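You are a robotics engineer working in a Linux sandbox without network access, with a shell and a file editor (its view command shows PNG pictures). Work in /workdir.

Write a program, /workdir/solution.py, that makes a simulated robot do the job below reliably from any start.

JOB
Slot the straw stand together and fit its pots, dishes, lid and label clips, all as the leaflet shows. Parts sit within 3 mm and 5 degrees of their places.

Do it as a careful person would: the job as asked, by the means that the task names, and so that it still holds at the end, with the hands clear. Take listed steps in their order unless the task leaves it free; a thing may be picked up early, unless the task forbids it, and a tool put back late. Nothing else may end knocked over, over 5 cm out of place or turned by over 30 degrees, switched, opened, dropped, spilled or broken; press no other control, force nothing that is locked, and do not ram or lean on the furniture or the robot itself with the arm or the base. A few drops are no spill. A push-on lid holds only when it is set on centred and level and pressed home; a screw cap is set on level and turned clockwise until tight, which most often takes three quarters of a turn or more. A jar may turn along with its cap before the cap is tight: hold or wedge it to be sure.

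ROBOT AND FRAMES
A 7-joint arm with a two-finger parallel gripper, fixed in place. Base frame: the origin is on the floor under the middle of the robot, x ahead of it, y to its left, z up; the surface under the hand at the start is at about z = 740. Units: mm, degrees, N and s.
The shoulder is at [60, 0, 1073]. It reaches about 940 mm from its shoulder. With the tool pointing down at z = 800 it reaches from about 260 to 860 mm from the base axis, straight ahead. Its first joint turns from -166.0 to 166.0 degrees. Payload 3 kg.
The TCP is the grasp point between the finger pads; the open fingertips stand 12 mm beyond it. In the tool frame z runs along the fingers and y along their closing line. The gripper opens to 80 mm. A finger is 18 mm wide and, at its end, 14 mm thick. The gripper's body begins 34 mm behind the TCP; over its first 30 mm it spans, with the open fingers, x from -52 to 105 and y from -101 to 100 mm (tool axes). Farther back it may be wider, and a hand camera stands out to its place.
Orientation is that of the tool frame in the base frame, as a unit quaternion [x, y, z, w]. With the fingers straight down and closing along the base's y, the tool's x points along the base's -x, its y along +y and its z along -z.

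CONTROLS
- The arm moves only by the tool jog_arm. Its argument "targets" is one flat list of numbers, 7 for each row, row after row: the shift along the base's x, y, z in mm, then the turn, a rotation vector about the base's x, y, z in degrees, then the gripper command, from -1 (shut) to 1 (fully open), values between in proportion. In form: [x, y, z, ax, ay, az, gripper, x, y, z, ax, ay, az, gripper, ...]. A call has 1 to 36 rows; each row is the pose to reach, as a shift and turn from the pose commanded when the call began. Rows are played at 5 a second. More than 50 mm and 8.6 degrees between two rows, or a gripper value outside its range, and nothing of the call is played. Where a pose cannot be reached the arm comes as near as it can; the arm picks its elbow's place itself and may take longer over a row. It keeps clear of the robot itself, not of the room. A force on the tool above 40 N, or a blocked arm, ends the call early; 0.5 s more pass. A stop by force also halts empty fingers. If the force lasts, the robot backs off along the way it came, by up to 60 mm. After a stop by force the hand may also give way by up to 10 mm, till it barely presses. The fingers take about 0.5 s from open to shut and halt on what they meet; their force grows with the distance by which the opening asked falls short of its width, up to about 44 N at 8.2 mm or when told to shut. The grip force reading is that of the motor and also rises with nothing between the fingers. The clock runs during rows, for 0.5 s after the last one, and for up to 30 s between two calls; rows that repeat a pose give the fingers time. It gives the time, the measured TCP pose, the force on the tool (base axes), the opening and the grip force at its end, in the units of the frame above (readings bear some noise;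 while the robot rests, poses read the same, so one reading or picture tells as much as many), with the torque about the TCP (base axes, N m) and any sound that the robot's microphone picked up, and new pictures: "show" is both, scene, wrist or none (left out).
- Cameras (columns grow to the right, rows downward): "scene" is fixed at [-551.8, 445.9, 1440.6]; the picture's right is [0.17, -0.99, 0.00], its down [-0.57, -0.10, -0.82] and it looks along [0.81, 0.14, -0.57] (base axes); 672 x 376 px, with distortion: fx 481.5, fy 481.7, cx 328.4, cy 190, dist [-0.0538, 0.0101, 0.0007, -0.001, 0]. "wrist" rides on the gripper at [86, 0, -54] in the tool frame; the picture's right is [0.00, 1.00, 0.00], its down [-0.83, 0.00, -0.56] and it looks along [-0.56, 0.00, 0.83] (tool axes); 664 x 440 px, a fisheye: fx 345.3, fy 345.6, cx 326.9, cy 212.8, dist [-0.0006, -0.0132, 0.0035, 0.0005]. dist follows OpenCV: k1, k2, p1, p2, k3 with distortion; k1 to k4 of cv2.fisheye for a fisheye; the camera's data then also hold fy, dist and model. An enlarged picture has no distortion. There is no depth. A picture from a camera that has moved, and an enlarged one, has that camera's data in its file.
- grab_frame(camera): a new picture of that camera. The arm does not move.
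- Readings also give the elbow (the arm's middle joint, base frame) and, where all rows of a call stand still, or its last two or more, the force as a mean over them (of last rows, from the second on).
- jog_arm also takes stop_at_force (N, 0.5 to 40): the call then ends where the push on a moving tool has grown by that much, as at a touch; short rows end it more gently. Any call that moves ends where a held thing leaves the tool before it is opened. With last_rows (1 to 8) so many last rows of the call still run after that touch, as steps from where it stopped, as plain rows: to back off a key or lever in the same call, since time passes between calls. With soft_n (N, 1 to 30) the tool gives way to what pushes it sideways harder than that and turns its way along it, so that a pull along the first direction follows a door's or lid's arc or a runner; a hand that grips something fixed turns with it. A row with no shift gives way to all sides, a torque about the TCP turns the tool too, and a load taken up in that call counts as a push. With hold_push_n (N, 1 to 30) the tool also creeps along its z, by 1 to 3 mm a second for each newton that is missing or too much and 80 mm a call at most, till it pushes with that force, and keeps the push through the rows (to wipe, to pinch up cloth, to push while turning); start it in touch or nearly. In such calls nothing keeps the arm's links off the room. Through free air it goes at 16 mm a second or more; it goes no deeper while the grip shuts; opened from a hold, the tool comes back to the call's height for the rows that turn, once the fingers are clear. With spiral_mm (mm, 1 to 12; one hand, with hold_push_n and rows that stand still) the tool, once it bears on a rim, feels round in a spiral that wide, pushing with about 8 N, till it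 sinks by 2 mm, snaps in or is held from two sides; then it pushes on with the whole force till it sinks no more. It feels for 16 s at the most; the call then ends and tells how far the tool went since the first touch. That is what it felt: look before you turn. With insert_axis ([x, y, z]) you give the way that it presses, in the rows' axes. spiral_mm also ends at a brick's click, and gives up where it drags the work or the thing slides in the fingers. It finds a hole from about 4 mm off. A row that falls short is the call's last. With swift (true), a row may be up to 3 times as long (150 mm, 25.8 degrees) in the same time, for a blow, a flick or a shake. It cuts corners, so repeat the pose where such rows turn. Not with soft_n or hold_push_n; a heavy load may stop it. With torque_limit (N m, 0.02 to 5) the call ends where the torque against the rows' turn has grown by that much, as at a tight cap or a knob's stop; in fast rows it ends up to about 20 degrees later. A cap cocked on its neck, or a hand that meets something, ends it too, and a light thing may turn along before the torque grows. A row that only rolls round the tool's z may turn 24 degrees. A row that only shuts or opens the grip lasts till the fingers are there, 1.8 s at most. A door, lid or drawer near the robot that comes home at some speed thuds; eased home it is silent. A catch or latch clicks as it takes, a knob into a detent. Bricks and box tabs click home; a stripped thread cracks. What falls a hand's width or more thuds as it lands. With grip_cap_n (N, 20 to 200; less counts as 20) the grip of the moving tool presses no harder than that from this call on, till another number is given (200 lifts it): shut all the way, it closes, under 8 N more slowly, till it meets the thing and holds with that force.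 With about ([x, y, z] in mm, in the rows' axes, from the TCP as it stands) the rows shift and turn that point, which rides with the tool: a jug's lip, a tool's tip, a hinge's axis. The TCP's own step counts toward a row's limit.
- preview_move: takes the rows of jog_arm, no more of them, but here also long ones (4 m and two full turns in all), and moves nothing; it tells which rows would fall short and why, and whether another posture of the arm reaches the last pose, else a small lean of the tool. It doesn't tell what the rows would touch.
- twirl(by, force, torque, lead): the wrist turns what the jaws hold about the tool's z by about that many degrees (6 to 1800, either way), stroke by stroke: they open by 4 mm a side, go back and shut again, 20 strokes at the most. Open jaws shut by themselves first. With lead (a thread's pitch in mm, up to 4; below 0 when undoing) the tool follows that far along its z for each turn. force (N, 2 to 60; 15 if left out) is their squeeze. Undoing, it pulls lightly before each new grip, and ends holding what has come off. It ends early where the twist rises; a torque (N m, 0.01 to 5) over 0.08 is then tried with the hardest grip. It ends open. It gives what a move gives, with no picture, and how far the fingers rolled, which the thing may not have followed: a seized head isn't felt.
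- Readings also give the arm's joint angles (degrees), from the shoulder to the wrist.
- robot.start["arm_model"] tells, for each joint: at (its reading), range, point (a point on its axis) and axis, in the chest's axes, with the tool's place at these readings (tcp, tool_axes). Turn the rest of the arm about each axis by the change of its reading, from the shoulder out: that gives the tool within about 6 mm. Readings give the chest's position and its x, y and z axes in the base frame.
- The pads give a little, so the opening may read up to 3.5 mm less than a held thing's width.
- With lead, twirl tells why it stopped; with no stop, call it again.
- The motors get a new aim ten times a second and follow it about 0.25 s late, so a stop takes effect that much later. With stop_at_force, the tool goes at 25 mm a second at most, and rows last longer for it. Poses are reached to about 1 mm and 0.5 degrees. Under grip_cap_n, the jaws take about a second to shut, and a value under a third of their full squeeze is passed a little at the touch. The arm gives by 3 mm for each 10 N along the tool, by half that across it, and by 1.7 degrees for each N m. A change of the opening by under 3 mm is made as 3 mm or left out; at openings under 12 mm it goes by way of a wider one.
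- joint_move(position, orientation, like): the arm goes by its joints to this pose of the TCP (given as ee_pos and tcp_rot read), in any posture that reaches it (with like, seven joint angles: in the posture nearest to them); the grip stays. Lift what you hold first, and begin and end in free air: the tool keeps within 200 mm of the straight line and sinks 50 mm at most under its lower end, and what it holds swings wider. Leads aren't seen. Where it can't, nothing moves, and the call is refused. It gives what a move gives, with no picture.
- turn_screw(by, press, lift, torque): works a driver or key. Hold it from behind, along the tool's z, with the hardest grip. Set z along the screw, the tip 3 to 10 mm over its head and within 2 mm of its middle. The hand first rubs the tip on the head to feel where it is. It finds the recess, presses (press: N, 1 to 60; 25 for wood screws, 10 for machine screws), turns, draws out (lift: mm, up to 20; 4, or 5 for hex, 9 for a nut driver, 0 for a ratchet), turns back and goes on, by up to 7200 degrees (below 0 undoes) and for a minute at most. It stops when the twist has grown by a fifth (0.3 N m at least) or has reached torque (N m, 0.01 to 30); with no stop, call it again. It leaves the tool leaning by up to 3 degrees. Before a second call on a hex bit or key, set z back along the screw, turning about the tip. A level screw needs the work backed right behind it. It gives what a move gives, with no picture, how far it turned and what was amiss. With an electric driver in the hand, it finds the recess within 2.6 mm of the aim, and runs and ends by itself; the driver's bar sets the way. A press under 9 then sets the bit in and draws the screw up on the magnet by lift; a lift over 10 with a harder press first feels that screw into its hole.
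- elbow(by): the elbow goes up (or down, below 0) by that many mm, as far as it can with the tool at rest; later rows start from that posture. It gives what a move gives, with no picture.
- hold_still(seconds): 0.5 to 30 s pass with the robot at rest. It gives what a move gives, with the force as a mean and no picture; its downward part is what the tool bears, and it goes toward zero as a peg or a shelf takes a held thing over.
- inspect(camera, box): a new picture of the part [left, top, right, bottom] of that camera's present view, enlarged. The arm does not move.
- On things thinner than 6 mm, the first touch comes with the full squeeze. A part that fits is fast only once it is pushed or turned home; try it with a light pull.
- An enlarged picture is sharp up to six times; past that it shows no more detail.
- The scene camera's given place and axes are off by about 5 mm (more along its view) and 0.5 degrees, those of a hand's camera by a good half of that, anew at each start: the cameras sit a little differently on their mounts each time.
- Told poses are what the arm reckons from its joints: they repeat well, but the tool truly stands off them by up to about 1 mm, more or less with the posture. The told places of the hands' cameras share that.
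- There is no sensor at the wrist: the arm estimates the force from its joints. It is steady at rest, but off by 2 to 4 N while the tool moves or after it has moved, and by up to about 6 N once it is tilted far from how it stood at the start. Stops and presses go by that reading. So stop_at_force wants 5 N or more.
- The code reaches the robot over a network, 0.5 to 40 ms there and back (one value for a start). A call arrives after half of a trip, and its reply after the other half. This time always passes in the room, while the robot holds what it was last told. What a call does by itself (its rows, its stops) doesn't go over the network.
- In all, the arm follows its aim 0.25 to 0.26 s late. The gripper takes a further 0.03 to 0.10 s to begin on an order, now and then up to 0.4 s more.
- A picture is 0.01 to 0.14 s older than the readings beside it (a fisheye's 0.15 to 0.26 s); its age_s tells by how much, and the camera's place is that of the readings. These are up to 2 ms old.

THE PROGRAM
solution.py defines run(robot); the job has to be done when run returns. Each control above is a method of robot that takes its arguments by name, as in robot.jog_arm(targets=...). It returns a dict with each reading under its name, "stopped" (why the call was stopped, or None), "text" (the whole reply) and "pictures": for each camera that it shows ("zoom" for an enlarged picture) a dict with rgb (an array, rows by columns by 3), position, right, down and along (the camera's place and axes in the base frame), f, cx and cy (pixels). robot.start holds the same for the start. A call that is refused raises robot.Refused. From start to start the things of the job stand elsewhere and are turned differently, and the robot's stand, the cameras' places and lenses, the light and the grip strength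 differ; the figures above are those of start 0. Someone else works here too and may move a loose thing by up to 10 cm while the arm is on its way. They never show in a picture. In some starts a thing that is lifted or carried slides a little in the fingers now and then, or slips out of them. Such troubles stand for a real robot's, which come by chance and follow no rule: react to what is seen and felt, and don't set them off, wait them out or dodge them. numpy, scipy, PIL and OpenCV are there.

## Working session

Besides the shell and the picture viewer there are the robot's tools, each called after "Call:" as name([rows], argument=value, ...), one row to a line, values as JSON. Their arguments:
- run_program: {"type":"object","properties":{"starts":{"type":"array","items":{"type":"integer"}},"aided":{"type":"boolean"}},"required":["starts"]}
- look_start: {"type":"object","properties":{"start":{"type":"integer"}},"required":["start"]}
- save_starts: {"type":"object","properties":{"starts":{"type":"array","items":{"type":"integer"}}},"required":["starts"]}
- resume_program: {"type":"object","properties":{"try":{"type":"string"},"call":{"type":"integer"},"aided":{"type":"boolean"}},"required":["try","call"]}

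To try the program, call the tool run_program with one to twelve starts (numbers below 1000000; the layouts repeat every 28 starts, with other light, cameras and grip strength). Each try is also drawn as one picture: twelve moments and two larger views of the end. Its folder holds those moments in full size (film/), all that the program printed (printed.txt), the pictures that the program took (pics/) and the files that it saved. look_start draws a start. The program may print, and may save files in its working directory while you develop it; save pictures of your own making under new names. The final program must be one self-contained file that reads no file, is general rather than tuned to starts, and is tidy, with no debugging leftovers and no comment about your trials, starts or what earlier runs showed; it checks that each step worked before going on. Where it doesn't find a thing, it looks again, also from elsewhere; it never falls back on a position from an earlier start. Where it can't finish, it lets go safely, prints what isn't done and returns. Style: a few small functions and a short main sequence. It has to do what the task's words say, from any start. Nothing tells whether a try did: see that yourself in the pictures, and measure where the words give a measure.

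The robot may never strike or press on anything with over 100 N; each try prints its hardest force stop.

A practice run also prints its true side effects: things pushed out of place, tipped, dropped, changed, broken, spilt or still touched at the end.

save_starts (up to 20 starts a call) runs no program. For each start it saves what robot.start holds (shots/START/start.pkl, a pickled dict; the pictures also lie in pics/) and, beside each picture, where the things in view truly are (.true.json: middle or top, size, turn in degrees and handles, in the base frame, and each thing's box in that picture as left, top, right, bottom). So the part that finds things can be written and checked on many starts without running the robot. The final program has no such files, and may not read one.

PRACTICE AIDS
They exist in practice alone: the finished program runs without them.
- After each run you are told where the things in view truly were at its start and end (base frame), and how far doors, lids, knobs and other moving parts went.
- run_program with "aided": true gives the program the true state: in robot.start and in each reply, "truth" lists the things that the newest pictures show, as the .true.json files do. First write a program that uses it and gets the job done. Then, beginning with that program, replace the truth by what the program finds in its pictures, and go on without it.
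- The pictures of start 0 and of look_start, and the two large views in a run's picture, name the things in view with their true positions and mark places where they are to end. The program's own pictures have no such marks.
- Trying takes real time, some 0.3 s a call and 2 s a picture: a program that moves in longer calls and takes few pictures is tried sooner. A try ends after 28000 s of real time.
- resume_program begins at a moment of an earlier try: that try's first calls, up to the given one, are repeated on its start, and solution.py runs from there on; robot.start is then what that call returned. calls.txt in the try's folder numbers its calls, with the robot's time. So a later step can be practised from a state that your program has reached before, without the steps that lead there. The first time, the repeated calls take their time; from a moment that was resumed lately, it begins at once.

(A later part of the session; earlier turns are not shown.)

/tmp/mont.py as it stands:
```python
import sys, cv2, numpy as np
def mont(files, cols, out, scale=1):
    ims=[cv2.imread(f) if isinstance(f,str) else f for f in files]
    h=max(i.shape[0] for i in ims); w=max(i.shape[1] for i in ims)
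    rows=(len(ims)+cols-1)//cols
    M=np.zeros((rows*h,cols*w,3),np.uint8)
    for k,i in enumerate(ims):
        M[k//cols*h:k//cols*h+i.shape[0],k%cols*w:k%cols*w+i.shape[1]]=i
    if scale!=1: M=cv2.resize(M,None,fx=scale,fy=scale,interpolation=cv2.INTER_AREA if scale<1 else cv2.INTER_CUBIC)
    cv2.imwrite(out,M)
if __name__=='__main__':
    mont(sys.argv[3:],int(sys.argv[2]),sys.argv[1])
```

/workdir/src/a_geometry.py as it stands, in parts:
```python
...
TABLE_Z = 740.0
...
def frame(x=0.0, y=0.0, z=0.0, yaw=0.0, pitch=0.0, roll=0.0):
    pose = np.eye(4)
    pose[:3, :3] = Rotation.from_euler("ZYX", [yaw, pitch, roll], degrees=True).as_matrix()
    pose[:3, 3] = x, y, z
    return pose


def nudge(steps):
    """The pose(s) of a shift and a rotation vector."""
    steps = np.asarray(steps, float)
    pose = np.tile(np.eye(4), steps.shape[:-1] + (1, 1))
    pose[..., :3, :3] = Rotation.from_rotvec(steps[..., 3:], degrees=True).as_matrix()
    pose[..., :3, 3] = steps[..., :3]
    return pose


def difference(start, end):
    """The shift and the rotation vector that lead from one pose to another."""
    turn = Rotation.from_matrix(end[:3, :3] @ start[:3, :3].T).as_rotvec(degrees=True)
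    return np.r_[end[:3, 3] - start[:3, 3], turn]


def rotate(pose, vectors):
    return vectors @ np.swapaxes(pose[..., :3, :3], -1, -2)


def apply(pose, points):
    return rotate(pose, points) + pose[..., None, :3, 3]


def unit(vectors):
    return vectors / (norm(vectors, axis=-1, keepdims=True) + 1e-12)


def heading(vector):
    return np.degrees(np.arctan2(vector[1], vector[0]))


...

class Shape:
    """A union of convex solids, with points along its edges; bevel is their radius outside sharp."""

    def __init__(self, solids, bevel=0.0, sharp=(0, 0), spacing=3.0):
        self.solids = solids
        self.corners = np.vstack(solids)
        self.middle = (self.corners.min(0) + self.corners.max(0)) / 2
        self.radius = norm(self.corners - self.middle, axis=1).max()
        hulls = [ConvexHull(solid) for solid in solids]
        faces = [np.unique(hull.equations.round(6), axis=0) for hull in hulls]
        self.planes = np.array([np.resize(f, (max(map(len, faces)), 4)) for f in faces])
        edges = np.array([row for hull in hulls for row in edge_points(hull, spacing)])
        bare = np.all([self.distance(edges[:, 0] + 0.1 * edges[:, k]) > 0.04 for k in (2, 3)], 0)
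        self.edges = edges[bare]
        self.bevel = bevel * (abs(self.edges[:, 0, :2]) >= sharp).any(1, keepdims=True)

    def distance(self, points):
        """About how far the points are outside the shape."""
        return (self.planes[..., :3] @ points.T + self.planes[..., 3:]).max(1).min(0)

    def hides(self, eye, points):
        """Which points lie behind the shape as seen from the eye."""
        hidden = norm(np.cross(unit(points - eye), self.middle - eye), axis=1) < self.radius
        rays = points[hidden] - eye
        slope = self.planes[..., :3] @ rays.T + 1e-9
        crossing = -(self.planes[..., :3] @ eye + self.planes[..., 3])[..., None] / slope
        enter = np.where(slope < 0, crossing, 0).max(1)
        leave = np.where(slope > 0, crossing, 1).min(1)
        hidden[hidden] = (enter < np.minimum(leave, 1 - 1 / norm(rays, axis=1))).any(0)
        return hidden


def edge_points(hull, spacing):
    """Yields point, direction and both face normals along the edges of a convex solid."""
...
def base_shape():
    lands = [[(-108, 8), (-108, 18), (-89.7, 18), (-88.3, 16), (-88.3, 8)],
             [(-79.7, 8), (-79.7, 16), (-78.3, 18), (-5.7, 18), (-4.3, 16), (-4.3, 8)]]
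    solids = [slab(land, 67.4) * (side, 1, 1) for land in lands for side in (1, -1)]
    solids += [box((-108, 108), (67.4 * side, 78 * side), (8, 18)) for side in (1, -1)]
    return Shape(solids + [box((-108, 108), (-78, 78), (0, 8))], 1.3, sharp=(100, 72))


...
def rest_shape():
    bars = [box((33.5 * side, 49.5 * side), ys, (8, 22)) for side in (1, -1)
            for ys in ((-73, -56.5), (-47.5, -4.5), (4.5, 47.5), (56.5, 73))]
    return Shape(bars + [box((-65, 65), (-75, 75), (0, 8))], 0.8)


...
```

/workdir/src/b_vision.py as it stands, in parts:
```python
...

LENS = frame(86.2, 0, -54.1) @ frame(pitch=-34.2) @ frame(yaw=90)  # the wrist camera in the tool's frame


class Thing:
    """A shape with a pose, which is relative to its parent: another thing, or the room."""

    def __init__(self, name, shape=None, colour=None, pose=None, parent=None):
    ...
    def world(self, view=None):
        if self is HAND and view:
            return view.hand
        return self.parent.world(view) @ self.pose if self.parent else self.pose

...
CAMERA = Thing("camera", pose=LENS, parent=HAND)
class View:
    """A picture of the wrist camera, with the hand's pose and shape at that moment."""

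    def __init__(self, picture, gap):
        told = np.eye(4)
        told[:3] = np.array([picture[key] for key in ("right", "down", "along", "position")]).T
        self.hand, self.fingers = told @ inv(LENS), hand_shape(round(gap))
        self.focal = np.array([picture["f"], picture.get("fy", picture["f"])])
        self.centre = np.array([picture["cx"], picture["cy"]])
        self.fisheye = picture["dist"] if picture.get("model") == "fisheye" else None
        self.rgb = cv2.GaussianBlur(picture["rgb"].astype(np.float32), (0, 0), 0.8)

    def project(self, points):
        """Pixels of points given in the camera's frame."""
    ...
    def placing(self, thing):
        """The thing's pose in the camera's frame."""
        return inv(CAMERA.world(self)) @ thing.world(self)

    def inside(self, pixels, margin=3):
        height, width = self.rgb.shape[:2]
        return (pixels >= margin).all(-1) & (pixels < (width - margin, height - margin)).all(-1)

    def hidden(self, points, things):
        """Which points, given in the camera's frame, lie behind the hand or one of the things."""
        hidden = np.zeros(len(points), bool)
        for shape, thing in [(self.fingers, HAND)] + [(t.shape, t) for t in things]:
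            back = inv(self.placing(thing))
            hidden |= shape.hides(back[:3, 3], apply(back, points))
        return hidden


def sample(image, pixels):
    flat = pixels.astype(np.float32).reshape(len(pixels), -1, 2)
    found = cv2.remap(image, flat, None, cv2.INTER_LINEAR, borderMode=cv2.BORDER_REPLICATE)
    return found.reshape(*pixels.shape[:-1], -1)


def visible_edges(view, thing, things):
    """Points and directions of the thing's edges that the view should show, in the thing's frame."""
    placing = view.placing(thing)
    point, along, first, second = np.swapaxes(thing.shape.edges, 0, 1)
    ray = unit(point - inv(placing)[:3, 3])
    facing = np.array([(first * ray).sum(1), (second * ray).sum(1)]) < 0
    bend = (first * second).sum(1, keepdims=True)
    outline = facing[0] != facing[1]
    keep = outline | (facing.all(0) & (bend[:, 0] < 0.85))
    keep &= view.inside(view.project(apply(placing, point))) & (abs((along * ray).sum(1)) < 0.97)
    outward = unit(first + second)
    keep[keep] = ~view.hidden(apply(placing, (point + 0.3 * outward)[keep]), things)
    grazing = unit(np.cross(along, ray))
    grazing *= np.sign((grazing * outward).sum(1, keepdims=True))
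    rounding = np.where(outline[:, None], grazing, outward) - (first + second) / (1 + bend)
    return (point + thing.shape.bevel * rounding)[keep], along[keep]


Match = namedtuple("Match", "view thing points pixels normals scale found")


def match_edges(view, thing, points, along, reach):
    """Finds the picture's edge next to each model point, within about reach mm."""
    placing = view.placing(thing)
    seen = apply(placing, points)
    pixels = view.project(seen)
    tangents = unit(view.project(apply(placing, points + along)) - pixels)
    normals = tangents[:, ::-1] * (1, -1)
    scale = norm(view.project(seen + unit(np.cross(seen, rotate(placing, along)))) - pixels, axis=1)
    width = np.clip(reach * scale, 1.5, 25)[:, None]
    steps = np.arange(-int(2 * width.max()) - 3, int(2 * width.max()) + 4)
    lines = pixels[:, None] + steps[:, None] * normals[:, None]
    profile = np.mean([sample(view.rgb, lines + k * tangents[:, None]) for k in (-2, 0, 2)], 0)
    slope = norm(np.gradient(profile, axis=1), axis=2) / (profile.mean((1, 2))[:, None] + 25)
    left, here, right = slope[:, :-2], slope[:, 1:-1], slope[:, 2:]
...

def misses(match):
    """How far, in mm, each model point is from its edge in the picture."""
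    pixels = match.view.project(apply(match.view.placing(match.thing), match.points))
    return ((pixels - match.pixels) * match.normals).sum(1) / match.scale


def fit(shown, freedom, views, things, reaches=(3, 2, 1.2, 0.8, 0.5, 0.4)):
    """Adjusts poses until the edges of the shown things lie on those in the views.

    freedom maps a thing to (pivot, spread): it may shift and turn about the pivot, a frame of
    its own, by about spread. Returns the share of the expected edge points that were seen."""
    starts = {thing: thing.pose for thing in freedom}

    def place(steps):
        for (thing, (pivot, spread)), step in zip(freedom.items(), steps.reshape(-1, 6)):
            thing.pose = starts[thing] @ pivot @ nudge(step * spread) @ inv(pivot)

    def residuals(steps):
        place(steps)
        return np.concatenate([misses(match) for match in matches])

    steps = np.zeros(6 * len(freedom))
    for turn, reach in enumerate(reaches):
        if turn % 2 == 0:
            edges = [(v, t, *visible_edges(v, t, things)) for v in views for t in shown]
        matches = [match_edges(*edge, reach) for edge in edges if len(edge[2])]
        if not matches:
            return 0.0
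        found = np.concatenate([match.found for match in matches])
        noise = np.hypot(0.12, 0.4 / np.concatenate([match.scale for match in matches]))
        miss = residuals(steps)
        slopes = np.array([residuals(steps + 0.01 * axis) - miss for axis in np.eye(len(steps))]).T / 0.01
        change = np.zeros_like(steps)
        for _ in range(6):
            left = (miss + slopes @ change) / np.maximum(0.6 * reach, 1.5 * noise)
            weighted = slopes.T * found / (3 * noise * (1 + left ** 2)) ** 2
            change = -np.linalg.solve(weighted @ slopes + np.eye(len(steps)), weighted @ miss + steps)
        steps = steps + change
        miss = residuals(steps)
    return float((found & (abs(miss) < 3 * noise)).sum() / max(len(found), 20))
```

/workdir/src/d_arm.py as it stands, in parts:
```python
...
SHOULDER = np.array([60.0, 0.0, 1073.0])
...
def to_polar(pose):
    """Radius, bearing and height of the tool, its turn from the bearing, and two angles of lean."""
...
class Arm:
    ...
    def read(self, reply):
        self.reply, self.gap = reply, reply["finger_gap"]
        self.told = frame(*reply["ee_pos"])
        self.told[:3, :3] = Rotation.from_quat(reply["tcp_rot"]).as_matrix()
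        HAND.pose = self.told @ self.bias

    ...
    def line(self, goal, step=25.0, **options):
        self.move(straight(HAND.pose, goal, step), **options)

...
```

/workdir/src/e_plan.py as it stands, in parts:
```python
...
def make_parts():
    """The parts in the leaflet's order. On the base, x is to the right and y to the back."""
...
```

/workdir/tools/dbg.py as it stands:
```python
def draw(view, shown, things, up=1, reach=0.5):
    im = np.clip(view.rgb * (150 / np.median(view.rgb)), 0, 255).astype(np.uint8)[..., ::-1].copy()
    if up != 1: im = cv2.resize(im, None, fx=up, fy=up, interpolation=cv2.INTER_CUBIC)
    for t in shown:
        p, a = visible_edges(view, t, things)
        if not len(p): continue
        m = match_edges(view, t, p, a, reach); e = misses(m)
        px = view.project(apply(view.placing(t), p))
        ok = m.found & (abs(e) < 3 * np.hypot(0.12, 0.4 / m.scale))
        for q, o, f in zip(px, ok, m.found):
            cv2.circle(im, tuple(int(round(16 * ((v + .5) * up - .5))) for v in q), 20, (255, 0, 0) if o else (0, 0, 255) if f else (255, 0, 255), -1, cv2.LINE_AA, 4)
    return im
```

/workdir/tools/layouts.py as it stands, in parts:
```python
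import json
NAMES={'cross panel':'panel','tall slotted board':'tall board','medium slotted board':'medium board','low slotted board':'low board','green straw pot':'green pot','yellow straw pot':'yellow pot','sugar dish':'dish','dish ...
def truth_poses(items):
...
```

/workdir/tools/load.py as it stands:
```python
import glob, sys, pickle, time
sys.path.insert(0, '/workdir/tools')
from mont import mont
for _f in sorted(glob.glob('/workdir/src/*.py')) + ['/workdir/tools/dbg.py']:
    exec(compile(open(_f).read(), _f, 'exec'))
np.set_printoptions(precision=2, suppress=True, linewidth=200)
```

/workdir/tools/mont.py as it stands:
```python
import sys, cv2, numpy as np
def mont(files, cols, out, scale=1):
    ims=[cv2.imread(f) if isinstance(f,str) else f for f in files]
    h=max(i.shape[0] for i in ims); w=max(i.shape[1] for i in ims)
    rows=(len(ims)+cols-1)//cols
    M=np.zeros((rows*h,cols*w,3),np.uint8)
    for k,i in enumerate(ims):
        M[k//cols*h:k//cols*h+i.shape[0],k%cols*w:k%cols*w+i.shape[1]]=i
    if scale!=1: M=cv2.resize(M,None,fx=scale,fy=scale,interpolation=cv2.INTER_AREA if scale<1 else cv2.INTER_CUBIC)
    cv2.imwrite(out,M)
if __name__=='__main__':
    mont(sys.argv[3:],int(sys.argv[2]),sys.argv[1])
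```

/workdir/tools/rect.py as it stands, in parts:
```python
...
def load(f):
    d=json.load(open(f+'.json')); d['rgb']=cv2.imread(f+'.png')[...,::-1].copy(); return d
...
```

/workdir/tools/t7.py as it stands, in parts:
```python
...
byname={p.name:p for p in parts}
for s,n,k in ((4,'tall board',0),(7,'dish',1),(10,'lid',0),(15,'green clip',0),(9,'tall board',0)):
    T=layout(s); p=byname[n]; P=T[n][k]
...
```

View /workdir/pics/m1.png

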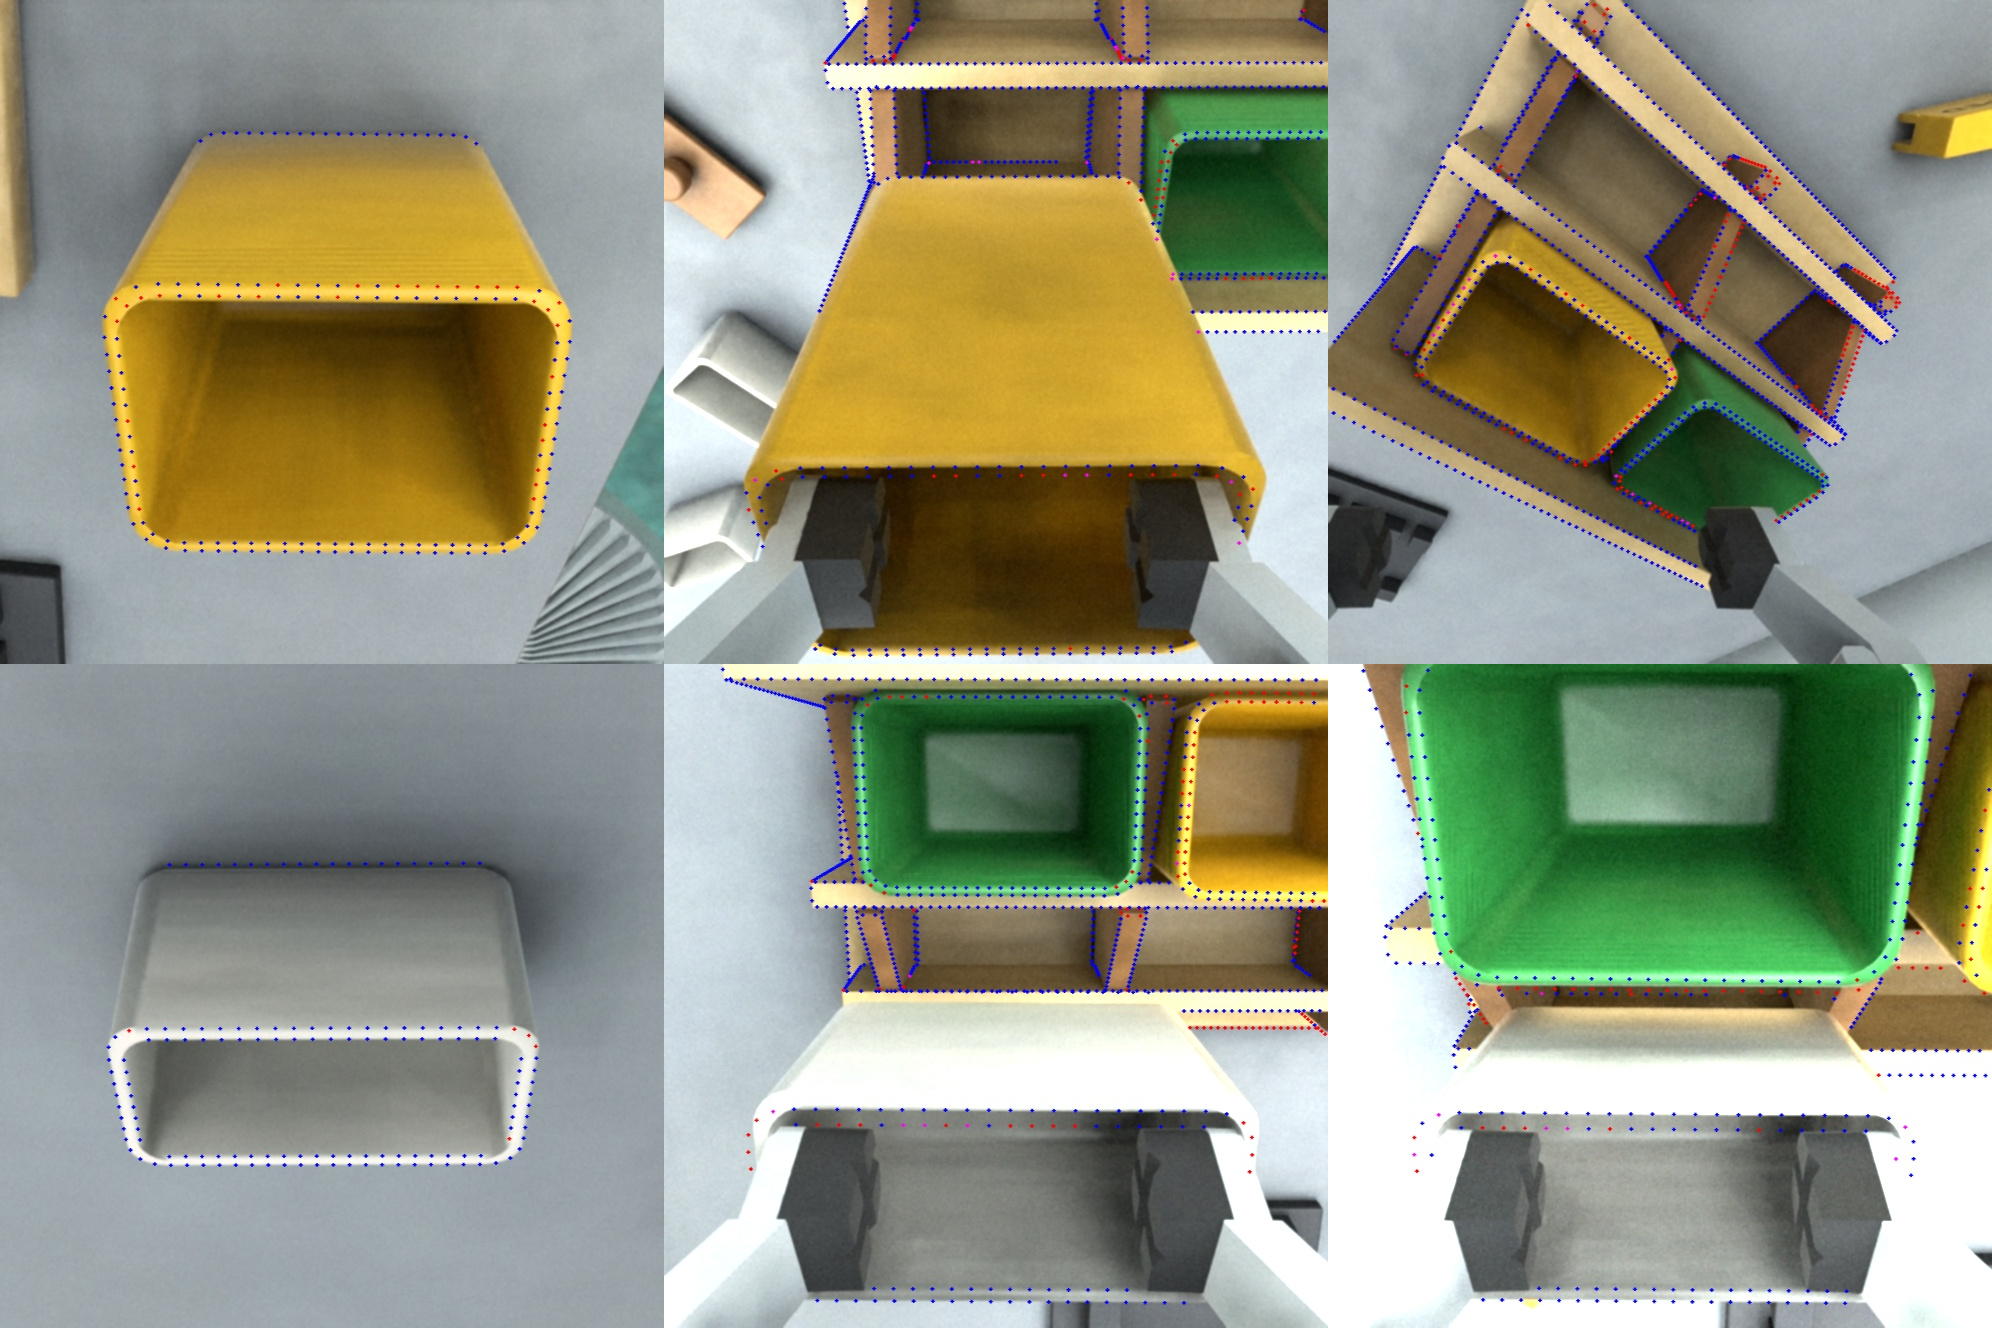

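```bash
cd /workdir && cat > tools/t4.py <<'EOF'
exec(open('tools/load.py').read()); exec(open('tools/layouts.py').read())
PARTS={p.name:p for p in make_parts()}
SH={n:(p.shape,p.colour) for n,p in PARTS.items()}; SH['base']=(base_shape(),'wood'); SH['panel rest']=SH['board rest']=(rest_shape(),'black')
def truth_things(items):
    T=truth_poses(items)
    return [Thing(n,*SH[n],pose=P) for n in T if n in SH for P in T[n]]
if __name__=='__main__':
  im=np.full((800,1600,3),255,np.uint8)
  for k in range(-4,5):
    for o in (0,800):
        cv2.line(im,(o+300+k*100,0),(o+300+k*100,800),(200,200,200) if k else (0,0,0)); cv2.line(im,(o,300+k*100),(o+800,300+k*100),(200,200,200) if k else (0,0,0))
  col={'wood':(0,140,255),'brown':(20,50,140),'green':(0,160,0),'yellow':(0,220,220),'white':(255,200,0),'black':(0,0,0)}
  rng=np.random.default_rng(0)
  for f in sorted(glob.glob('runs/007*/log.pkl')):
    L=pickle.load(open(f,'rb')); th=truth_things([t for m in [L['start']]+L['survey'] for t in m['truth']])
    gs=[]
    for m in L['survey'][1:5]:
        v=View(m['pictures']['wrist'],80)
        g=np.median(v.rgb[20:280,200:460].reshape(-1,3),0); gs.append(g)
        for t in th:
            P=np.vstack([rng.dirichlet(np.ones(len(s))*.5,12)@s for s in t.shape.solids]); P=P[rng.permutation(len(P))[:25]]
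            P=t.shape.middle+(P-t.shape.middle)*0.8
            q=apply(v.placing(t),P); px=v.project(q); ok=v.inside(px)&~v.hidden(q,[o for o in th if o is not t])
            if not ok.any(): continue
            c=np.log((sample(v.rgb,px[ok][:,None])[:,0]+3)/(g+3))
            cl=col[t.colour] if t.name!='lid' else (255,0,255)
            for r,gg,b in c:
                cv2.circle(im,(int(300+200*(r-gg)),int(300+200*(gg-b))),1,cl,-1); cv2.circle(im,(int(1100+200*(r-b)),int(300-200*gg)),1,cl,-1)
    print(f,np.array(gs).round().tolist())
  cv2.imwrite('pics/m2.png',im)
EOF
python3 tools/t4.py; ls runs/011_start3/pics | tail -20 | head -8; python3 -c "
import cv2,glob,numpy as np
for f in sorted(glob.glob('runs/011_start3/pics/*zoom.png'))[-9:]:
    i=cv2.imread(f); print(f,np.percentile(i.reshape(-1,3),[50,90,99],axis=0).tolist())"
```

```text
runs/007_start0/log.pkl [[149.0, 153.0, 156.0], [161.0, 165.0, 164.0], [158.0, 163.0, 160.0], [159.0, 164.0, 169.0]]
runs/007_start1/log.pkl [[99.0, 114.0, 125.0], [114.0, 130.0, 140.0], [104.0, 116.0, 122.0], [113.0, 128.0, 141.0]]
runs/007_start14/log.pkl [[117.0, 128.0, 137.0], [118.0, 127.0, 135.0], [116.0, 124.0, 129.0], [121.0, 133.0, 146.0]]
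runs/007_start16/log.pkl [[100.0, 111.0, 120.0], [101.0, 111.0, 120.0], [112.0, 123.0, 130.0], [121.0, 135.0, 148.0]]
runs/007_start18/log.pkl [[105.0, 112.0, 117.0], [130.0, 142.0, 147.0], [126.0, 138.0, 145.0], [121.0, 132.0, 143.0]]
runs/007_start2/log.pkl [[115.0, 117.0, 123.0], [118.0, 120.0, 123.0], [102.0, 104.0, 107.0], [122.0, 123.0, 127.0]]
runs/007_start7/log.pkl [[134.0, 150.0, 165.0], [154.0, 170.0, 184.0], [149.0, 164.0, 174.0], [142.0, 158.0, 175.0]]
runs/007_start9/log.pkl [[117.0, 130.0, 141.0], [114.0, 126.0, 137.0], [113.0, 126.0, 137.0], [118.0, 132.0, 145.0]]
193_zoom.json
193_zoom.png
200_zoom.json
200_zoom.png
202_zoom.json
202_zoom.png
210_zoom.json
210_zoom.png
runs/011_start3/pics/200_zoom.png [[95.0, 108.0, 107.0], [129.0, 129.0, 128.0], [138.0, 147.0, 166.0]]
runs/011_start3/pics/202_zoom.png [[136.0, 134.0, 127.0], [156.0, 151.0, 143.0], [208.0, 216.0, 216.0]]
runs/011_start3/pics/210_zoom.png [[73.0, 87.0, 91.0], [139.0, 150.0, 147.0], [170.0, 181.0, 195.0]]
runs/011_start3/pics/212_zoom.png [[51.0, 68.0, 58.0], [129.0, 131.0, 127.0], [161.0, 166.0, 173.0]]
runs/011_start3/pics/214_zoom.png [[46.0, 63.0, 52.0], [121.0, 123.0, 118.0], [152.0, 156.0, 162.0]]
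runs/011_start3/pics/216_zoom.png [[51.0, 67.0, 56.0], [129.0, 130.0, 125.0], [159.0, 164.0, 170.0]]
runs/011_start3/pics/221_zoom.png [[47.0, 63.0, 52.0], [120.0, 121.0, 117.0], [151.0, 156.0, 161.0]]
runs/011_start3/pics/223_zoom.png [[51.0, 67.0, 57.0], [128.0, 131.0, 127.0], [161.0, 166.0, 173.0]]
runs/011_start3/pics/227_zoom.png [[57.0, 76.0, 64.0], [143.0, 146.0, 141.0], [179.0, 184.0, 192.0]]
```

View /workdir/pics/m2.png

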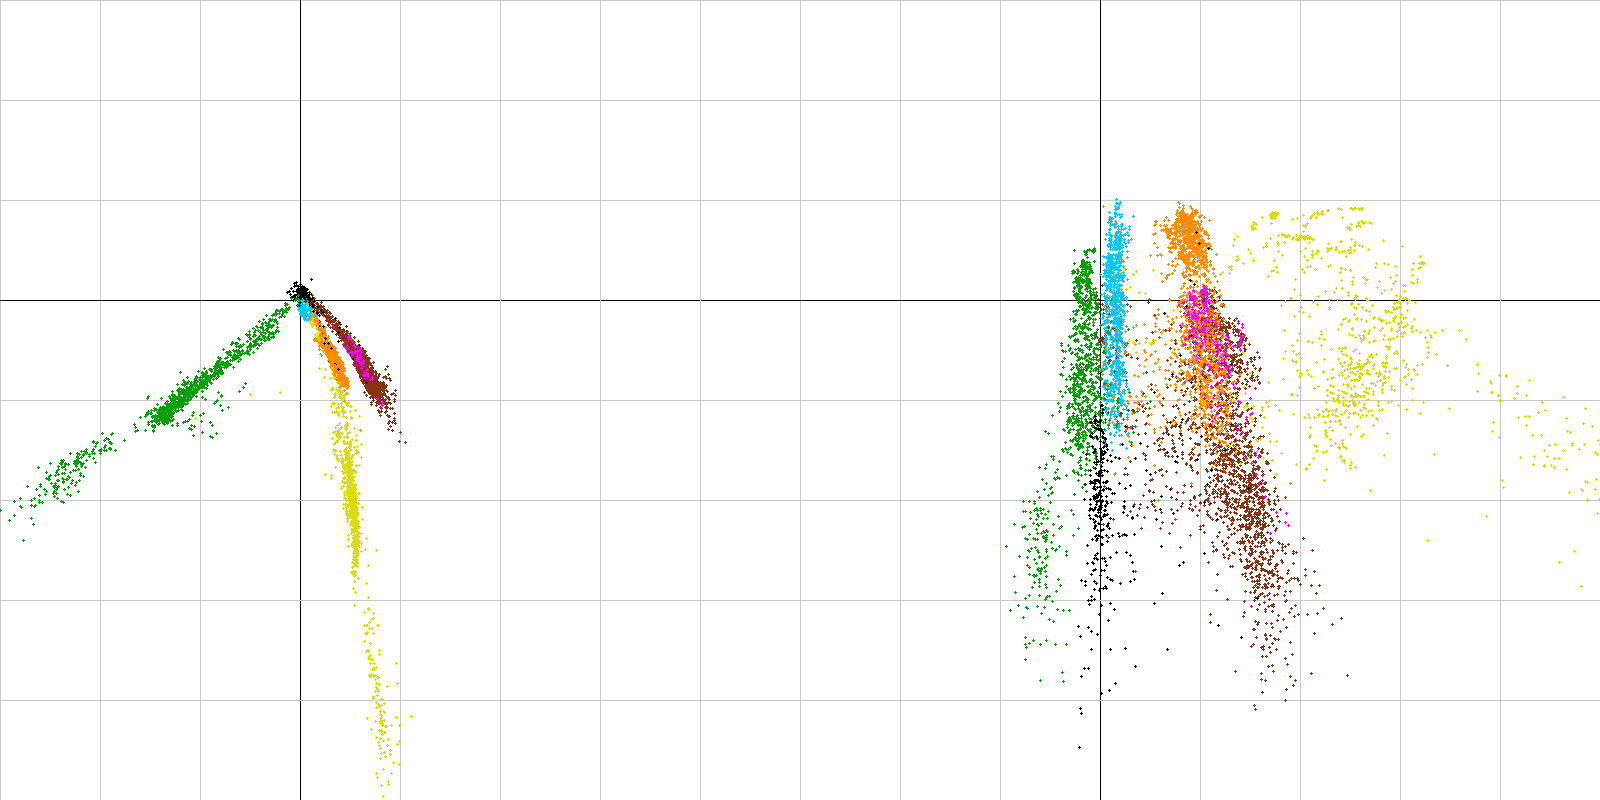

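```bash
cd /workdir && python3 - <<'EOF'
s=open('src/a_geometry.py').read()
a=s.index('class Shape:'); b=s.index('    def distance(')
s=s[:a]+'''class Shape:
    """A union of convex solids, with points along its edges; bevel is their radius outside sharp."""

    def __init__(self, solids, bevel=0.0, sharp=(0, 0), spacing=3.0):
        self.solids, self.corners = solids, np.vstack(solids)
        self.middle = (self.corners.min(0) + self.corners.max(0)) / 2
        self.radius = norm(self.corners - self.middle, axis=1).max()
        hulls = [ConvexHull(solid) for solid in solids]
        faces = [np.unique(hull.equations.round(6), axis=0) for hull in hulls]
        self.planes = np.array([np.resize(f, (max(map(len, faces)), 4)) for f in faces])
        edges = [row for hull in hulls for row in edge_points(hull, spacing)]
        edges += [row for row in edge_points(ConvexHull(self.corners), spacing) if row[2] @ row[3] > 0.85]
        edges = np.array(edges)
        bare = np.all([self.distance(edges[:, 0] + 0.1 * edges[:, k]) > 0.04 for k in (2, 3)], 0)
        self.edges = edges[bare & (self.distance(edges[:, 0]) < 0.1)]
        self.bevel = bevel * (abs(self.edges[:, 0, :2]) >= sharp).any(1, keepdims=True)

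    def seen_from(self, eye):
        """The edge points in sight, their directions, and the way out of the outline (0 at a crease)."""
        point, along, first, second = np.swapaxes(self.edges, 0, 1)
        ray, outward = unit(point - eye), unit(first + second)
        facing = np.array([(first * ray).sum(1), (second * ray).sum(1)]) < 0
        bend = (first * second).sum(1, keepdims=True)
        outline = facing[0] != facing[1]
        keep = (outline | (facing.all(0) & (bend[:, 0] < 0.85))) & (abs((along * ray).sum(1)) < 0.97)
        keep[keep] = ~self.hides(eye, (point + 0.3 * outward)[keep])
        grazing = unit(np.cross(along, ray))
        grazing *= np.sign((grazing * outward).sum(1, keepdims=True)) * outline[:, None]
        rounding = np.where(outline[:, None], grazing, outward) - (first + second) / (1 + bend)
        return np.stack([point + self.bevel * rounding, along, grazing], 1)[keep]

'''+s[b:]
open('src/a_geometry.py','w').write(s)

s=open('src/b_vision.py').read()
s=s.replace('''# the wrist camera in the tool's frame
''','''# the wrist camera in the tool's frame
COLOURS = {  # a stretch of (log red/green, log green/blue), counted from the table's, and its width
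    "wood": ((0.10, 0.18), (0.23, 0.43), 0.06), "brown": ((0.20, 0.17), (0.45, 0.55), 0.06),
    "yellow": ((0.18, 0.60), (0.45, 2.60), 0.14), "green": ((-0.25, 0.15), (-1.60, 1.10), 0.16),
    "white": ((0.00, 0.02), (0.04, 0.08), 0.06), "black": ((0.00, -0.06), (0.03, 0.02), 0.08)}
''')
s=s.replace('''    """A picture of the wrist camera, with the hand's pose and shape at that moment."""
''','''    """A picture of the wrist camera, with the hand's pose and shape at that moment."""
    cast = np.zeros(2)
''')
a=s.index('def sample('); b=s.index('def misses(')
s=s[:a]+'''def sample(image, pixels):
    flat = pixels.astype(np.float32).reshape(len(pixels), -1, 2)
    found = cv2.remap(image, flat, None, cv2.INTER_LINEAR)
    return found.reshape(*pixels.shape[:-1], -1)


def chroma(rgb):
    return -np.diff(np.log(rgb + 3))


def likeness(rgb, colour):
    """From 0 to 1, how much the pixels are of this colour."""
    start, end, width = COLOURS[colour]
    offset, stretch = chroma(rgb) - View.cast - start, np.subtract(end, start)
    offset -= np.clip(offset @ stretch / (stretch @ stretch), 0, 1)[..., None] * stretch
    return 1 / (1 + (norm(offset, axis=-1) / width) ** 4)


def visible_edges(view, thing, things):
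    """The thing's edges that the view should show, in the thing's frame."""
    placing = view.placing(thing)
    edges = thing.shape.seen_from(inv(placing)[:3, 3])
    edges = edges[view.inside(view.project(apply(placing, edges[:, 0])), 6)]
    return edges[~view.hidden(apply(placing, edges[:, 0] + edges[:, 2] / 2), [t for t in things if t is not thing])]


Match = namedtuple("Match", "view thing points pixels normals scale found outline")


def match_edges(view, thing, edges, reach):
    """Finds the picture's edge next to each model point, within about reach mm."""
    placing = view.placing(thing)
    seen, along, out = apply(placing, edges[:, 0]), rotate(placing, edges[:, 1]), rotate(placing, edges[:, 2])
    outline = out.any(1)
    pixels = view.project(seen)
    tangents = unit(view.project(seen + along) - pixels)
    across = view.project(seen + np.where(outline[:, None], out, unit(np.cross(seen, along)))) - pixels
    scale = (across * tangents[:, ::-1] * (1, -1)).sum(1)
    normals, scale = tangents[:, ::-1] * (1, -1) * np.sign(scale)[:, None], abs(scale)
    width = np.clip(reach * scale, 1.5, 25)[:, None]
    steps = np.arange(-int(2 * width.max()) - 3, int(2 * width.max()) + 4)
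    lines = pixels[:, None] + steps[:, None] * normals[:, None]
    profile = np.mean([sample(view.rgb, lines + k * tangents[:, None]) for k in (-2, 0, 2)], 0)
    slope = norm(np.gradient(profile, axis=1), axis=2) / (profile.mean((1, 2))[:, None] + 25)
    left, here, right = slope[:, 2:-4], slope[:, 3:-3], slope[:, 4:-2]
    steps, alike = steps[3:-3], likeness(profile, thing.colour)
    merit = (here >= left) * (here > right) * (here > 0.012) * np.sqrt(here) * np.exp(-0.5 * (steps / width) ** 2)
    merit *= np.where(outline[:, None], 0.15 + np.maximum(alike[:, :-6], alike[:, 1:-5]), reach < 1)
    best = np.arange(len(edges)), merit.argmax(1)
    offset = steps[best[1]] + 0.5 * (left - right)[best] / np.minimum((left - 2 * here + right)[best], -1e-9)
    found = merit[best] > 0.02
    return Match(view, thing, edges[:, 0], pixels + (offset * found)[:, None] * normals, normals, scale, found, outline)


'''+s[b:]
a=s.index('        if turn % 2 == 0:')
s=s[:a]+'''        if turn % 2 == 0:
            edges = [(view, thing, visible_edges(view, thing, things)) for view in views for thing in shown]
        matches = [match_edges(*edge, reach) for edge in edges if len(edge[2])]
        if not matches:
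            return 0.0
        scale, found, outline = np.hstack([match[-3:] for match in matches])
        noise = np.hypot(0.15, 0.4 / scale)
        miss = residuals(steps)
        slopes = np.array([residuals(steps + 0.01 * axis) - miss for axis in np.eye(len(steps))]).T / 0.01
        change = np.zeros_like(steps)
        for _ in range(6):
            left = (miss + slopes @ change) / np.maximum(0.6 * reach, 1.5 * noise)
            weighted = slopes.T * found * (0.4 + 0.6 * outline) / (3 * noise * (1 + left ** 2)) ** 2
            change = -np.linalg.solve(weighted @ slopes + np.eye(len(steps)), weighted @ miss + steps)
        steps = steps + change
        miss = residuals(steps)
    return float((found * outline * (abs(miss) < 3 * noise)).sum() / max(outline.sum(), 20))
'''
s=s.replace("Returns the share of the expected edge points that were seen.","Returns the share of the expected outline that was seen.")
open('src/b_vision.py','w').write(s)
EOF
cat > src/c_search.py <<'EOF'


# ---------------------------------------------------------------- searching for things

RANDOM = np.random.default_rng(1)


@lru_cache(maxsize=None)
def sketch(shape, direction):
    """Eighty points of the outline as it is seen from about this direction."""
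    edges = shape.seen_from(shape.middle + 350 * unit(np.array(direction) + 0.05))
    edges = edges[edges[:, 2].any(1)]
    return edges[np.linspace(0, len(edges) - 1, 80).astype(int)]


def evidence(view, colour, known, blur):
    """A map of the edges that border this colour (as doubled angles), without the known things."""
    slopes = [cv2.Sobel(np.log(view.rgb + 20), cv2.CV_32F, *order) / 8 for order in ((1, 0), (0, 1))]
    doubled = ((slopes[0] + 1j * slopes[1]) ** 2).sum(2)
    alike, free = likeness(view.rgb, colour).astype(np.float32), np.ones(doubled.shape, np.float32)
    for thing in known:
        if view.shows(view.placing(thing), thing.shape, -60):
            hull = cv2.convexHull(view.project(apply(view.placing(thing), thing.shape.edges[:, 0])).astype(np.int32))
            cv2.fillConvexPoly(free, hull, 0)
    doubled *= cv2.dilate(alike, np.ones((5, 5))) * cv2.erode(free, np.ones((5, 5))) / (abs(doubled) + 0.03 ** 2)
    edges = cv2.GaussianBlur(np.dstack([doubled.real, doubled.imag, abs(doubled)]).astype(np.float32), (0, 0), blur)
    return np.dstack([edges, cv2.GaussianBlur(alike * free, (0, 0), 1)])


def scores(shape, poses, maps):
    """How well the shape at each of the poses lies on the edges in the maps of the views."""
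    total, count = np.zeros(len(poses)), np.zeros(len(poses))
    for view, image in maps.items():
        placings = inv(CAMERA.world(view)) @ poses
        chosen = np.flatnonzero(view.shows(placings, shape))
        count[chosen] += 1
        for some in np.array_split(chosen, len(chosen) // 2000 + 1) if len(chosen) else ():
            placing = placings[some]
            eyes = np.round(4 * unit(inv(placing)[:, :3, 3] - shape.middle))
            directions, index = np.unique(eyes, axis=0, return_inverse=True)
            point, along, out = np.moveaxis(np.array([sketch(shape, tuple(d)) for d in directions])[index.ravel()], 2, 0)
            pixels, ahead, within = (view.project(apply(placing, p)) for p in (point, point + along, point - 3 * out))
            x, y = np.moveaxis(unit(ahead - pixels), 2, 0)
            found = sample(image, pixels)
            edge = found[..., 0] * (y * y - x * x) - found[..., 1] * 2 * x * y
            total[some] += edge.mean(1) * (0.3 + sample(image, within)[..., 3].mean(1))
    return total / (count + 0.3)


def climb(shape, poses, maps, pivot, spread):
    """Improves each of the poses by ever smaller random steps about the pivot."""
    for size in 0.75 ** np.arange(8):
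        steps = RANDOM.normal(size=(len(poses), 40, 6)) * spread * size * (np.arange(40) > 0)[:, None]
        trials = poses[:, None] @ pivot @ nudge(steps) @ inv(pivot)
        merit = scores(shape, trials.reshape(-1, 4, 4), maps).reshape(len(poses), -1)
        poses = trials[np.arange(len(poses)), merit.argmax(1)]
    return poses[np.argsort(-merit.max(1))]


def distinct(shape, poses, count):
    """The first poses that put the shape at different places."""
    kept = []
    while len(poses) and len(kept) < count:
        kept.append(poses[0])
        shift = norm(apply(poses, shape.corners[::4]) - apply(poses[0], shape.corners[::4]), axis=2)
        poses = poses[shift.mean(1) > 12]
    return np.array(kept)


def candidates(shape, colour, resting, spots, views, known):
    """Likely poses, the best first, of a shape that rests in this way at one of the spots on the table."""
    maps = {view: evidence(view, colour, known, 3.0) for view in views}
    places = nudge(np.c_[spots, np.full(len(spots), TABLE_Z), np.zeros((len(spots), 3))])
    hint = np.zeros(len(spots))
    for view, image in maps.items():
        pixels = view.project(apply(inv(CAMERA.world(view)) @ places, apply(resting, shape.middle[None])))
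        hint += sample(cv2.blur(image[..., 2], (int(shape.radius),) * 2), pixels)[:, 0, 0]
    turns = np.array([frame(yaw=yaw) @ resting for yaw in np.arange(0, 360, np.clip(600 / shape.radius, 5, 12))])
    poses = (places[np.argsort(-hint)[:1200], None] @ turns).reshape(-1, 4, 4)
    poses = distinct(shape, poses[np.argsort(-scores(shape, poses, maps))[:600]], 12)
    maps = {view: evidence(view, colour, known, 1.2) for view in views}
    return distinct(shape, climb(shape, poses, maps, inv(resting), (3, 3, 0, 0, 0, 200 / shape.radius)), 4)
EOF
python3 - <<'EOF'
s=open('/workdir/src/b_vision.py').read()
s=s.replace('''    def hidden(self''','''    def shows(self, placings, shape, margin=20):
        """Whether the middle of a shape, so placed, is in the part of the picture that the hand leaves free."""
        pixels = self.project(apply(placings, shape.middle[None]))[..., 0, :]
        return self.inside(pixels, margin) & (pixels[..., 1] < self.project(np.array([0, 0.4, 1]))[1] - margin)

    def hidden(self''')
open('/workdir/src/b_vision.py','w').write(s)
EOF
cat > tools/dbg.py <<'EOF'
def draw(view, shown, things, up=1, reach=0.5):
    im = np.clip(view.rgb * (235 / np.percentile(view.rgb, 99.5)), 0, 255).astype(np.uint8)[..., ::-1].copy()
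    if up != 1: im = cv2.resize(im, None, fx=up, fy=up, interpolation=cv2.INTER_CUBIC)
    for t in shown:
        E = visible_edges(view, t, things)
        if not len(E): continue
        m = match_edges(view, t, E, reach); e = misses(m)
        px = view.project(apply(view.placing(t), E[:, 0]))
        ok = m.found & (abs(e) < 3 * np.hypot(0.15, 0.4 / m.scale))
        for q, o, f, l in zip(px, ok, m.found, m.outline):
            cv2.circle(im, tuple(int(round(16 * ((v + .5) * up - .5))) for v in q), 22 if l else 12, (255, 0, 0) if o else (0, 0, 255) if f else (255, 0, 255), -1, cv2.LINE_AA, 4)
    return im
EOF
cat > tools/t9.py <<'EOF'
__name__='x'; exec(open('tools/t4.py').read())
P=PARTS
def kit(items): return Shape([apply(pose,s) for sh,pose in items for s in sh.solids])
KITS={'board rest':(kit([(P[n+' board'].shape,frame(0,y,8)) for n,y in(('low',-52),('medium',0),('tall',52))]),'wood'),'panel rest':(kit([(P['panel'].shape,frame(0,y,8)) for y in(-52,0,52)]),'brown')}
for f in sorted(glob.glob('runs/007*/log.pkl'))[int(sys.argv[1])::2]:
    L=pickle.load(open(f,'rb')); T=truth_poses([t for m in [L['start']]+L['survey'] for t in m['truth']])
    views=[View(m['pictures']['wrist'],80) for m in L['survey']]
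    View.cast=chroma(np.median(np.vstack([v.rgb[20:280,200:460].reshape(-1,3) for v in views]),0))
    mid=to_polar(T['base'][0])[1]
    g=np.mgrid[-400:1100:8,-900:1100:8].reshape(2,-1).T.astype(float); o=g-SHOULDER[:2]
    spots=g[(abs(norm(o,axis=1)-630)<330)&(abs(heading(o.T)-mid)<62)]
    known=[]; out=[]; t0=time.time()
    for n in ('board rest','panel rest','base','green pot','yellow pot','lid','green clip','yellow clip','dish','dish'):
        sh,c=KITS.get(n) or SH[n]
        C=candidates(sh,c,np.eye(4),spots,views,known); res=[]
        for p in C:
            t=Thing(n,sh,c,p); s=fit([t],{t:(np.eye(4),(5,5,.5,.1,.1,5))},[v for v in views if v.shows(v.placing(t),sh)],known,(6,4,3,2))
            d=min((difference(Q@F,t.pose) for Q in T[n] for F in (np.eye(4),frame(yaw=180))[:1 if 'rest' in n else 2]),key=norm)
            res.append((s,t,norm(d[:2]),d[5]))
        b=max(res,key=lambda r:r[0]); known.append(b[1])
        wrong=max([r[0] for r in res if r[2]>10 or abs(r[3])>10],default=0)
        out.append('%s %d %.2f(%.2f) %.0f/%.0f'%(n[:7],res.index(b),b[0],wrong,b[2],b[3]))
    print(f[9:17],' | '.join(out),'%.0fs'%(time.time()-t0),flush=True)
EOF
export OMP_NUM_THREADS=1; python3 tools/t9.py 0 > /tmp/a 2>&1 & python3 tools/t9.py 1 > /tmp/b 2>&1; wait; cat /tmp/a /tmp/b
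```

```text
Traceback (most recent call last):
  File "/workdir/tools/t9.py", line 15, in <module>
    C=candidates(sh,c,np.eye(4),spots,views,known); res=[]
  File "/workdir/src/c_search.py", line 82, in candidates
    return distinct(shape, climb(shape, poses, maps, inv(resting), (3, 3, 0, 0, 0, 200 / shape.radius)), 4)
                           ~~~~~^^^^^^^^^^^^^^^^^^^^^^^^^^^^^^^^^^^^^^^^^^^^^^^^^^^^^^^^^^^^^^^^^^^^^^^
  File "/workdir/src/c_search.py", line 54, in climb
    trials = poses[:, None] @ pivot @ nudge(steps) @ inv(pivot)
                                      ~~~~~^^^^^^^
  File "/workdir/src/a_geometry.py", line 33, in nudge
    pose[..., :3, :3] = Rotation.from_rotvec(steps[..., 3:], degrees=True).as_matrix()
                        ~~~~~~~~~~~~~~~~~~~~^^^^^^^^^^^^^^^^^^^^^^^^^^^^^^
  File "scipy/spatial/transform/_rotation.pyx", line 1280, in scipy.spatial.transform._rotation.Rotation.from_rotvec
ValueError: Expected `rot_vec` to have shape (3,) or (N, 3), got (12, 40, 3)
Traceback (most recent call last):
  File "/workdir/tools/t9.py", line 15, in <module>
    C=candidates(sh,c,np.eye(4),spots,views,known); res=[]
  File "/workdir/src/c_search.py", line 82, in candidates
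    return distinct(shape, climb(shape, poses, maps, inv(resting), (3, 3, 0, 0, 0, 200 / shape.radius)), 4)
                           ~~~~~^^^^^^^^^^^^^^^^^^^^^^^^^^^^^^^^^^^^^^^^^^^^^^^^^^^^^^^^^^^^^^^^^^^^^^^
  File "/workdir/src/c_search.py", line 54, in climb
    trials = poses[:, None] @ pivot @ nudge(steps) @ inv(pivot)
                                      ~~~~~^^^^^^^
  File "/workdir/src/a_geometry.py", line 33, in nudge
    pose[..., :3, :3] = Rotation.from_rotvec(steps[..., 3:], degrees=True).as_matrix()
                        ~~~~~~~~~~~~~~~~~~~~^^^^^^^^^^^^^^^^^^^^^^^^^^^^^^
  File "scipy/spatial/transform/_rotation.pyx", line 1280, in scipy.spatial.transform._rotation.Rotation.from_rotvec
ValueError: Expected `rot_vec` to have shape (3,) or (N, 3), got (12, 40, 3)
```

```bash
cd /workdir && python3 - <<'EOF'
s=open('src/a_geometry.py').read()
a=s.index('    steps = np.asarray(steps, float)'); b=s.index('def difference')
s=s[:a]+'''    rows = np.array(steps, float).reshape(-1, 6)
    poses = np.tile(np.eye(4), (len(rows), 1, 1))
    poses[:, :3, :3] = Rotation.from_rotvec(rows[:, 3:], degrees=True).as_matrix()
    poses[:, :3, 3] = rows[:, :3]
    return poses.reshape(np.shape(steps)[:-1] + (4, 4))


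'''+s[b:]
open('src/a_geometry.py','w').write(s)
EOF
export OMP_NUM_THREADS=1; python3 tools/t9.py 0 > /tmp/a 2>&1 & python3 tools/t9.py 1 > /tmp/b 2>&1; wait; cat /tmp/a /tmp/b
```

```text
start0/l board r 0 0.91(0.79) 2/-0 | panel r 0 0.90(0.65) 2/0 | base 0 0.91(0.51) 3/-1 | green p 0 0.75(0.38) 2/-0 | yellow  1 0.88(0.52) 2/-0 | lid 1 0.86(0.74) 3/1 | green c 1 0.94(0.70) 4/-0 | yellow  0 0.98(0.63) 3/-0 | dish 2 0.88(0.00) 2/1 | dish 0 0.84(0.00) 2/-0 29s
start14/ board r 0 0.83(0.64) 6/0 | panel r 0 0.82(0.64) 7/0 | base 0 0.86(0.50) 6/-0 | green p 0 0.68(0.47) 7/-0 | yellow  0 0.84(0.51) 7/-0 | lid 1 0.79(0.59) 6/-0 | green c 0 0.75(0.00) 7/-0 | yellow  0 0.64(0.59) 5/-0 | dish 0 0.95(0.00) 5/0 | dish 1 0.77(0.65) 7/-5 26s
start18/ board r 0 0.90(0.67) 4/-0 | panel r 0 0.86(0.65) 3/0 | base 0 1.00(0.64) 3/0 | green p 0 0.72(0.48) 3/2 | yellow  0 0.82(0.41) 4/1 | lid 0 0.80(0.66) 3/-0 | green c 0 0.97(0.77) 4/0 | yellow  0 0.82(0.48) 3/0 | dish 2 0.99(0.00) 3/-0 | dish 0 0.95(0.72) 4/0 28s
start7/l board r 0 0.88(0.67) 3/1 | panel r 0 0.91(0.69) 3/-0 | base 0 0.98(0.59) 3/-0 | green p 0 0.66(0.00) 3/2 | yellow  0 0.99(0.59) 3/-0 | lid 0 0.87(0.70) 2/0 | green c 0 0.98(0.58) 3/-0 | yellow  0 0.87(0.54) 2/1 | dish 0 0.87(0.00) 3/0 | dish 0 0.86(0.76) 4/0 29s
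start1/l board r 0 0.91(0.70) 2/0 | panel r 0 0.54(0.44) 2/0 | base 0 0.76(0.46) 2/0 | green p 0 0.78(0.00) 1/-1 | yellow  0 0.97(0.00) 7/-1 | lid 1 0.65(0.59) 4/0 | green c 0 0.88(0.72) 2/1 | yellow  0 0.61(0.00) 2/2 | dish 2 0.99(0.00) 6/1 | dish 1 0.79(0.65) 4/-1 29s
start16/ board r 0 0.90(0.65) 3/-0 | panel r 0 0.93(0.73) 3/0 | base 0 0.92(0.54) 3/0 | green p 0 0.66(0.40) 2/-3 | yellow  1 0.78(0.53) 2/-0 | lid 0 0.82(0.55) 2/-0 | green c 1 1.00(0.66) 4/-0 | yellow  0 0.94(0.56) 3/-1 | dish 0 0.89(0.00) 1/0 | dish 0 0.72(0.72) 629/36 27s
start2/l board r 0 0.84(0.61) 2/0 | panel r 0 0.88(0.63) 2/-0 | base 0 0.92(0.54) 1/0 | green p 1 0.75(0.00) 1/1 | yellow  0 0.73(0.53) 3/1 | lid 1 0.82(0.64) 1/0 | green c 0 0.99(0.00) 3/-0 | yellow  0 0.83(0.50) 2/-0 | dish 2 0.98(0.00) 4/-0 | dish 0 0.84(0.00) 3/-0 27s
start9/l board r 0 0.87(0.87) 12/-1 | panel r 0 0.83(0.83) 10/-1 | base 0 0.80(0.80) 12/-1 | green p 1 0.69(0.56) 9/-1 | yellow  0 0.77(0.47) 8/0 | lid 0 0.94(0.65) 9/-1 | green c 0 0.69(0.00) 10/-0 | yellow  0 1.00(0.00) 10/-1 | dish 1 0.89(0.00) 9/-0 | dish 0 0.82(0.00) 9/-0 28s
```

```bash
cd /workdir && cat > tools/t10.py <<'EOF'
__name__='x'; exec(open('tools/t4.py').read())
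L=pickle.load(open('runs/007_start16/log.pkl','rb')); items=[t for m in [L['start']]+L['survey'] for t in m['truth']]; T=truth_poses(items); th=truth_things(items)
views=[View(m['pictures']['wrist'],80) for m in L['survey']]
View.cast=chroma(np.median(np.vstack([v.rgb[20:280,200:460].reshape(-1,3) for v in views]),0))
mid=to_polar(T['base'][0])[1]
g=np.mgrid[-400:1100:8,-900:1100:8].reshape(2,-1).T.astype(float); o=g-SHOULDER[:2]
spots=g[(abs(norm(o,axis=1)-630)<330)&(abs(heading(o.T)-mid)<62)]
known=[t for t in th if t.name!='dish']; sh,c=SH['dish']
C=candidates(sh,c,np.eye(4),spots,views,known)
maps={v:evidence(v,c,known,1.2) for v in views}
print(C[:,:2,3],scores(sh,C,maps)); print(np.array(T['dish'])[:,:2,3],scores(sh,np.array(T['dish']),maps))
ts=[Thing('dish',sh,c,p) for p in C]
mont([draw(v,ts,known) for v in views],3,'pics/m1.png')
EOF
python3 tools/t10.py
```

```text
[[416.39 223.88]
 [416.42 223.91]] [0.71 0.71]
[[415. 223.]
 [581.  40.]] [0.67 0.69]
```

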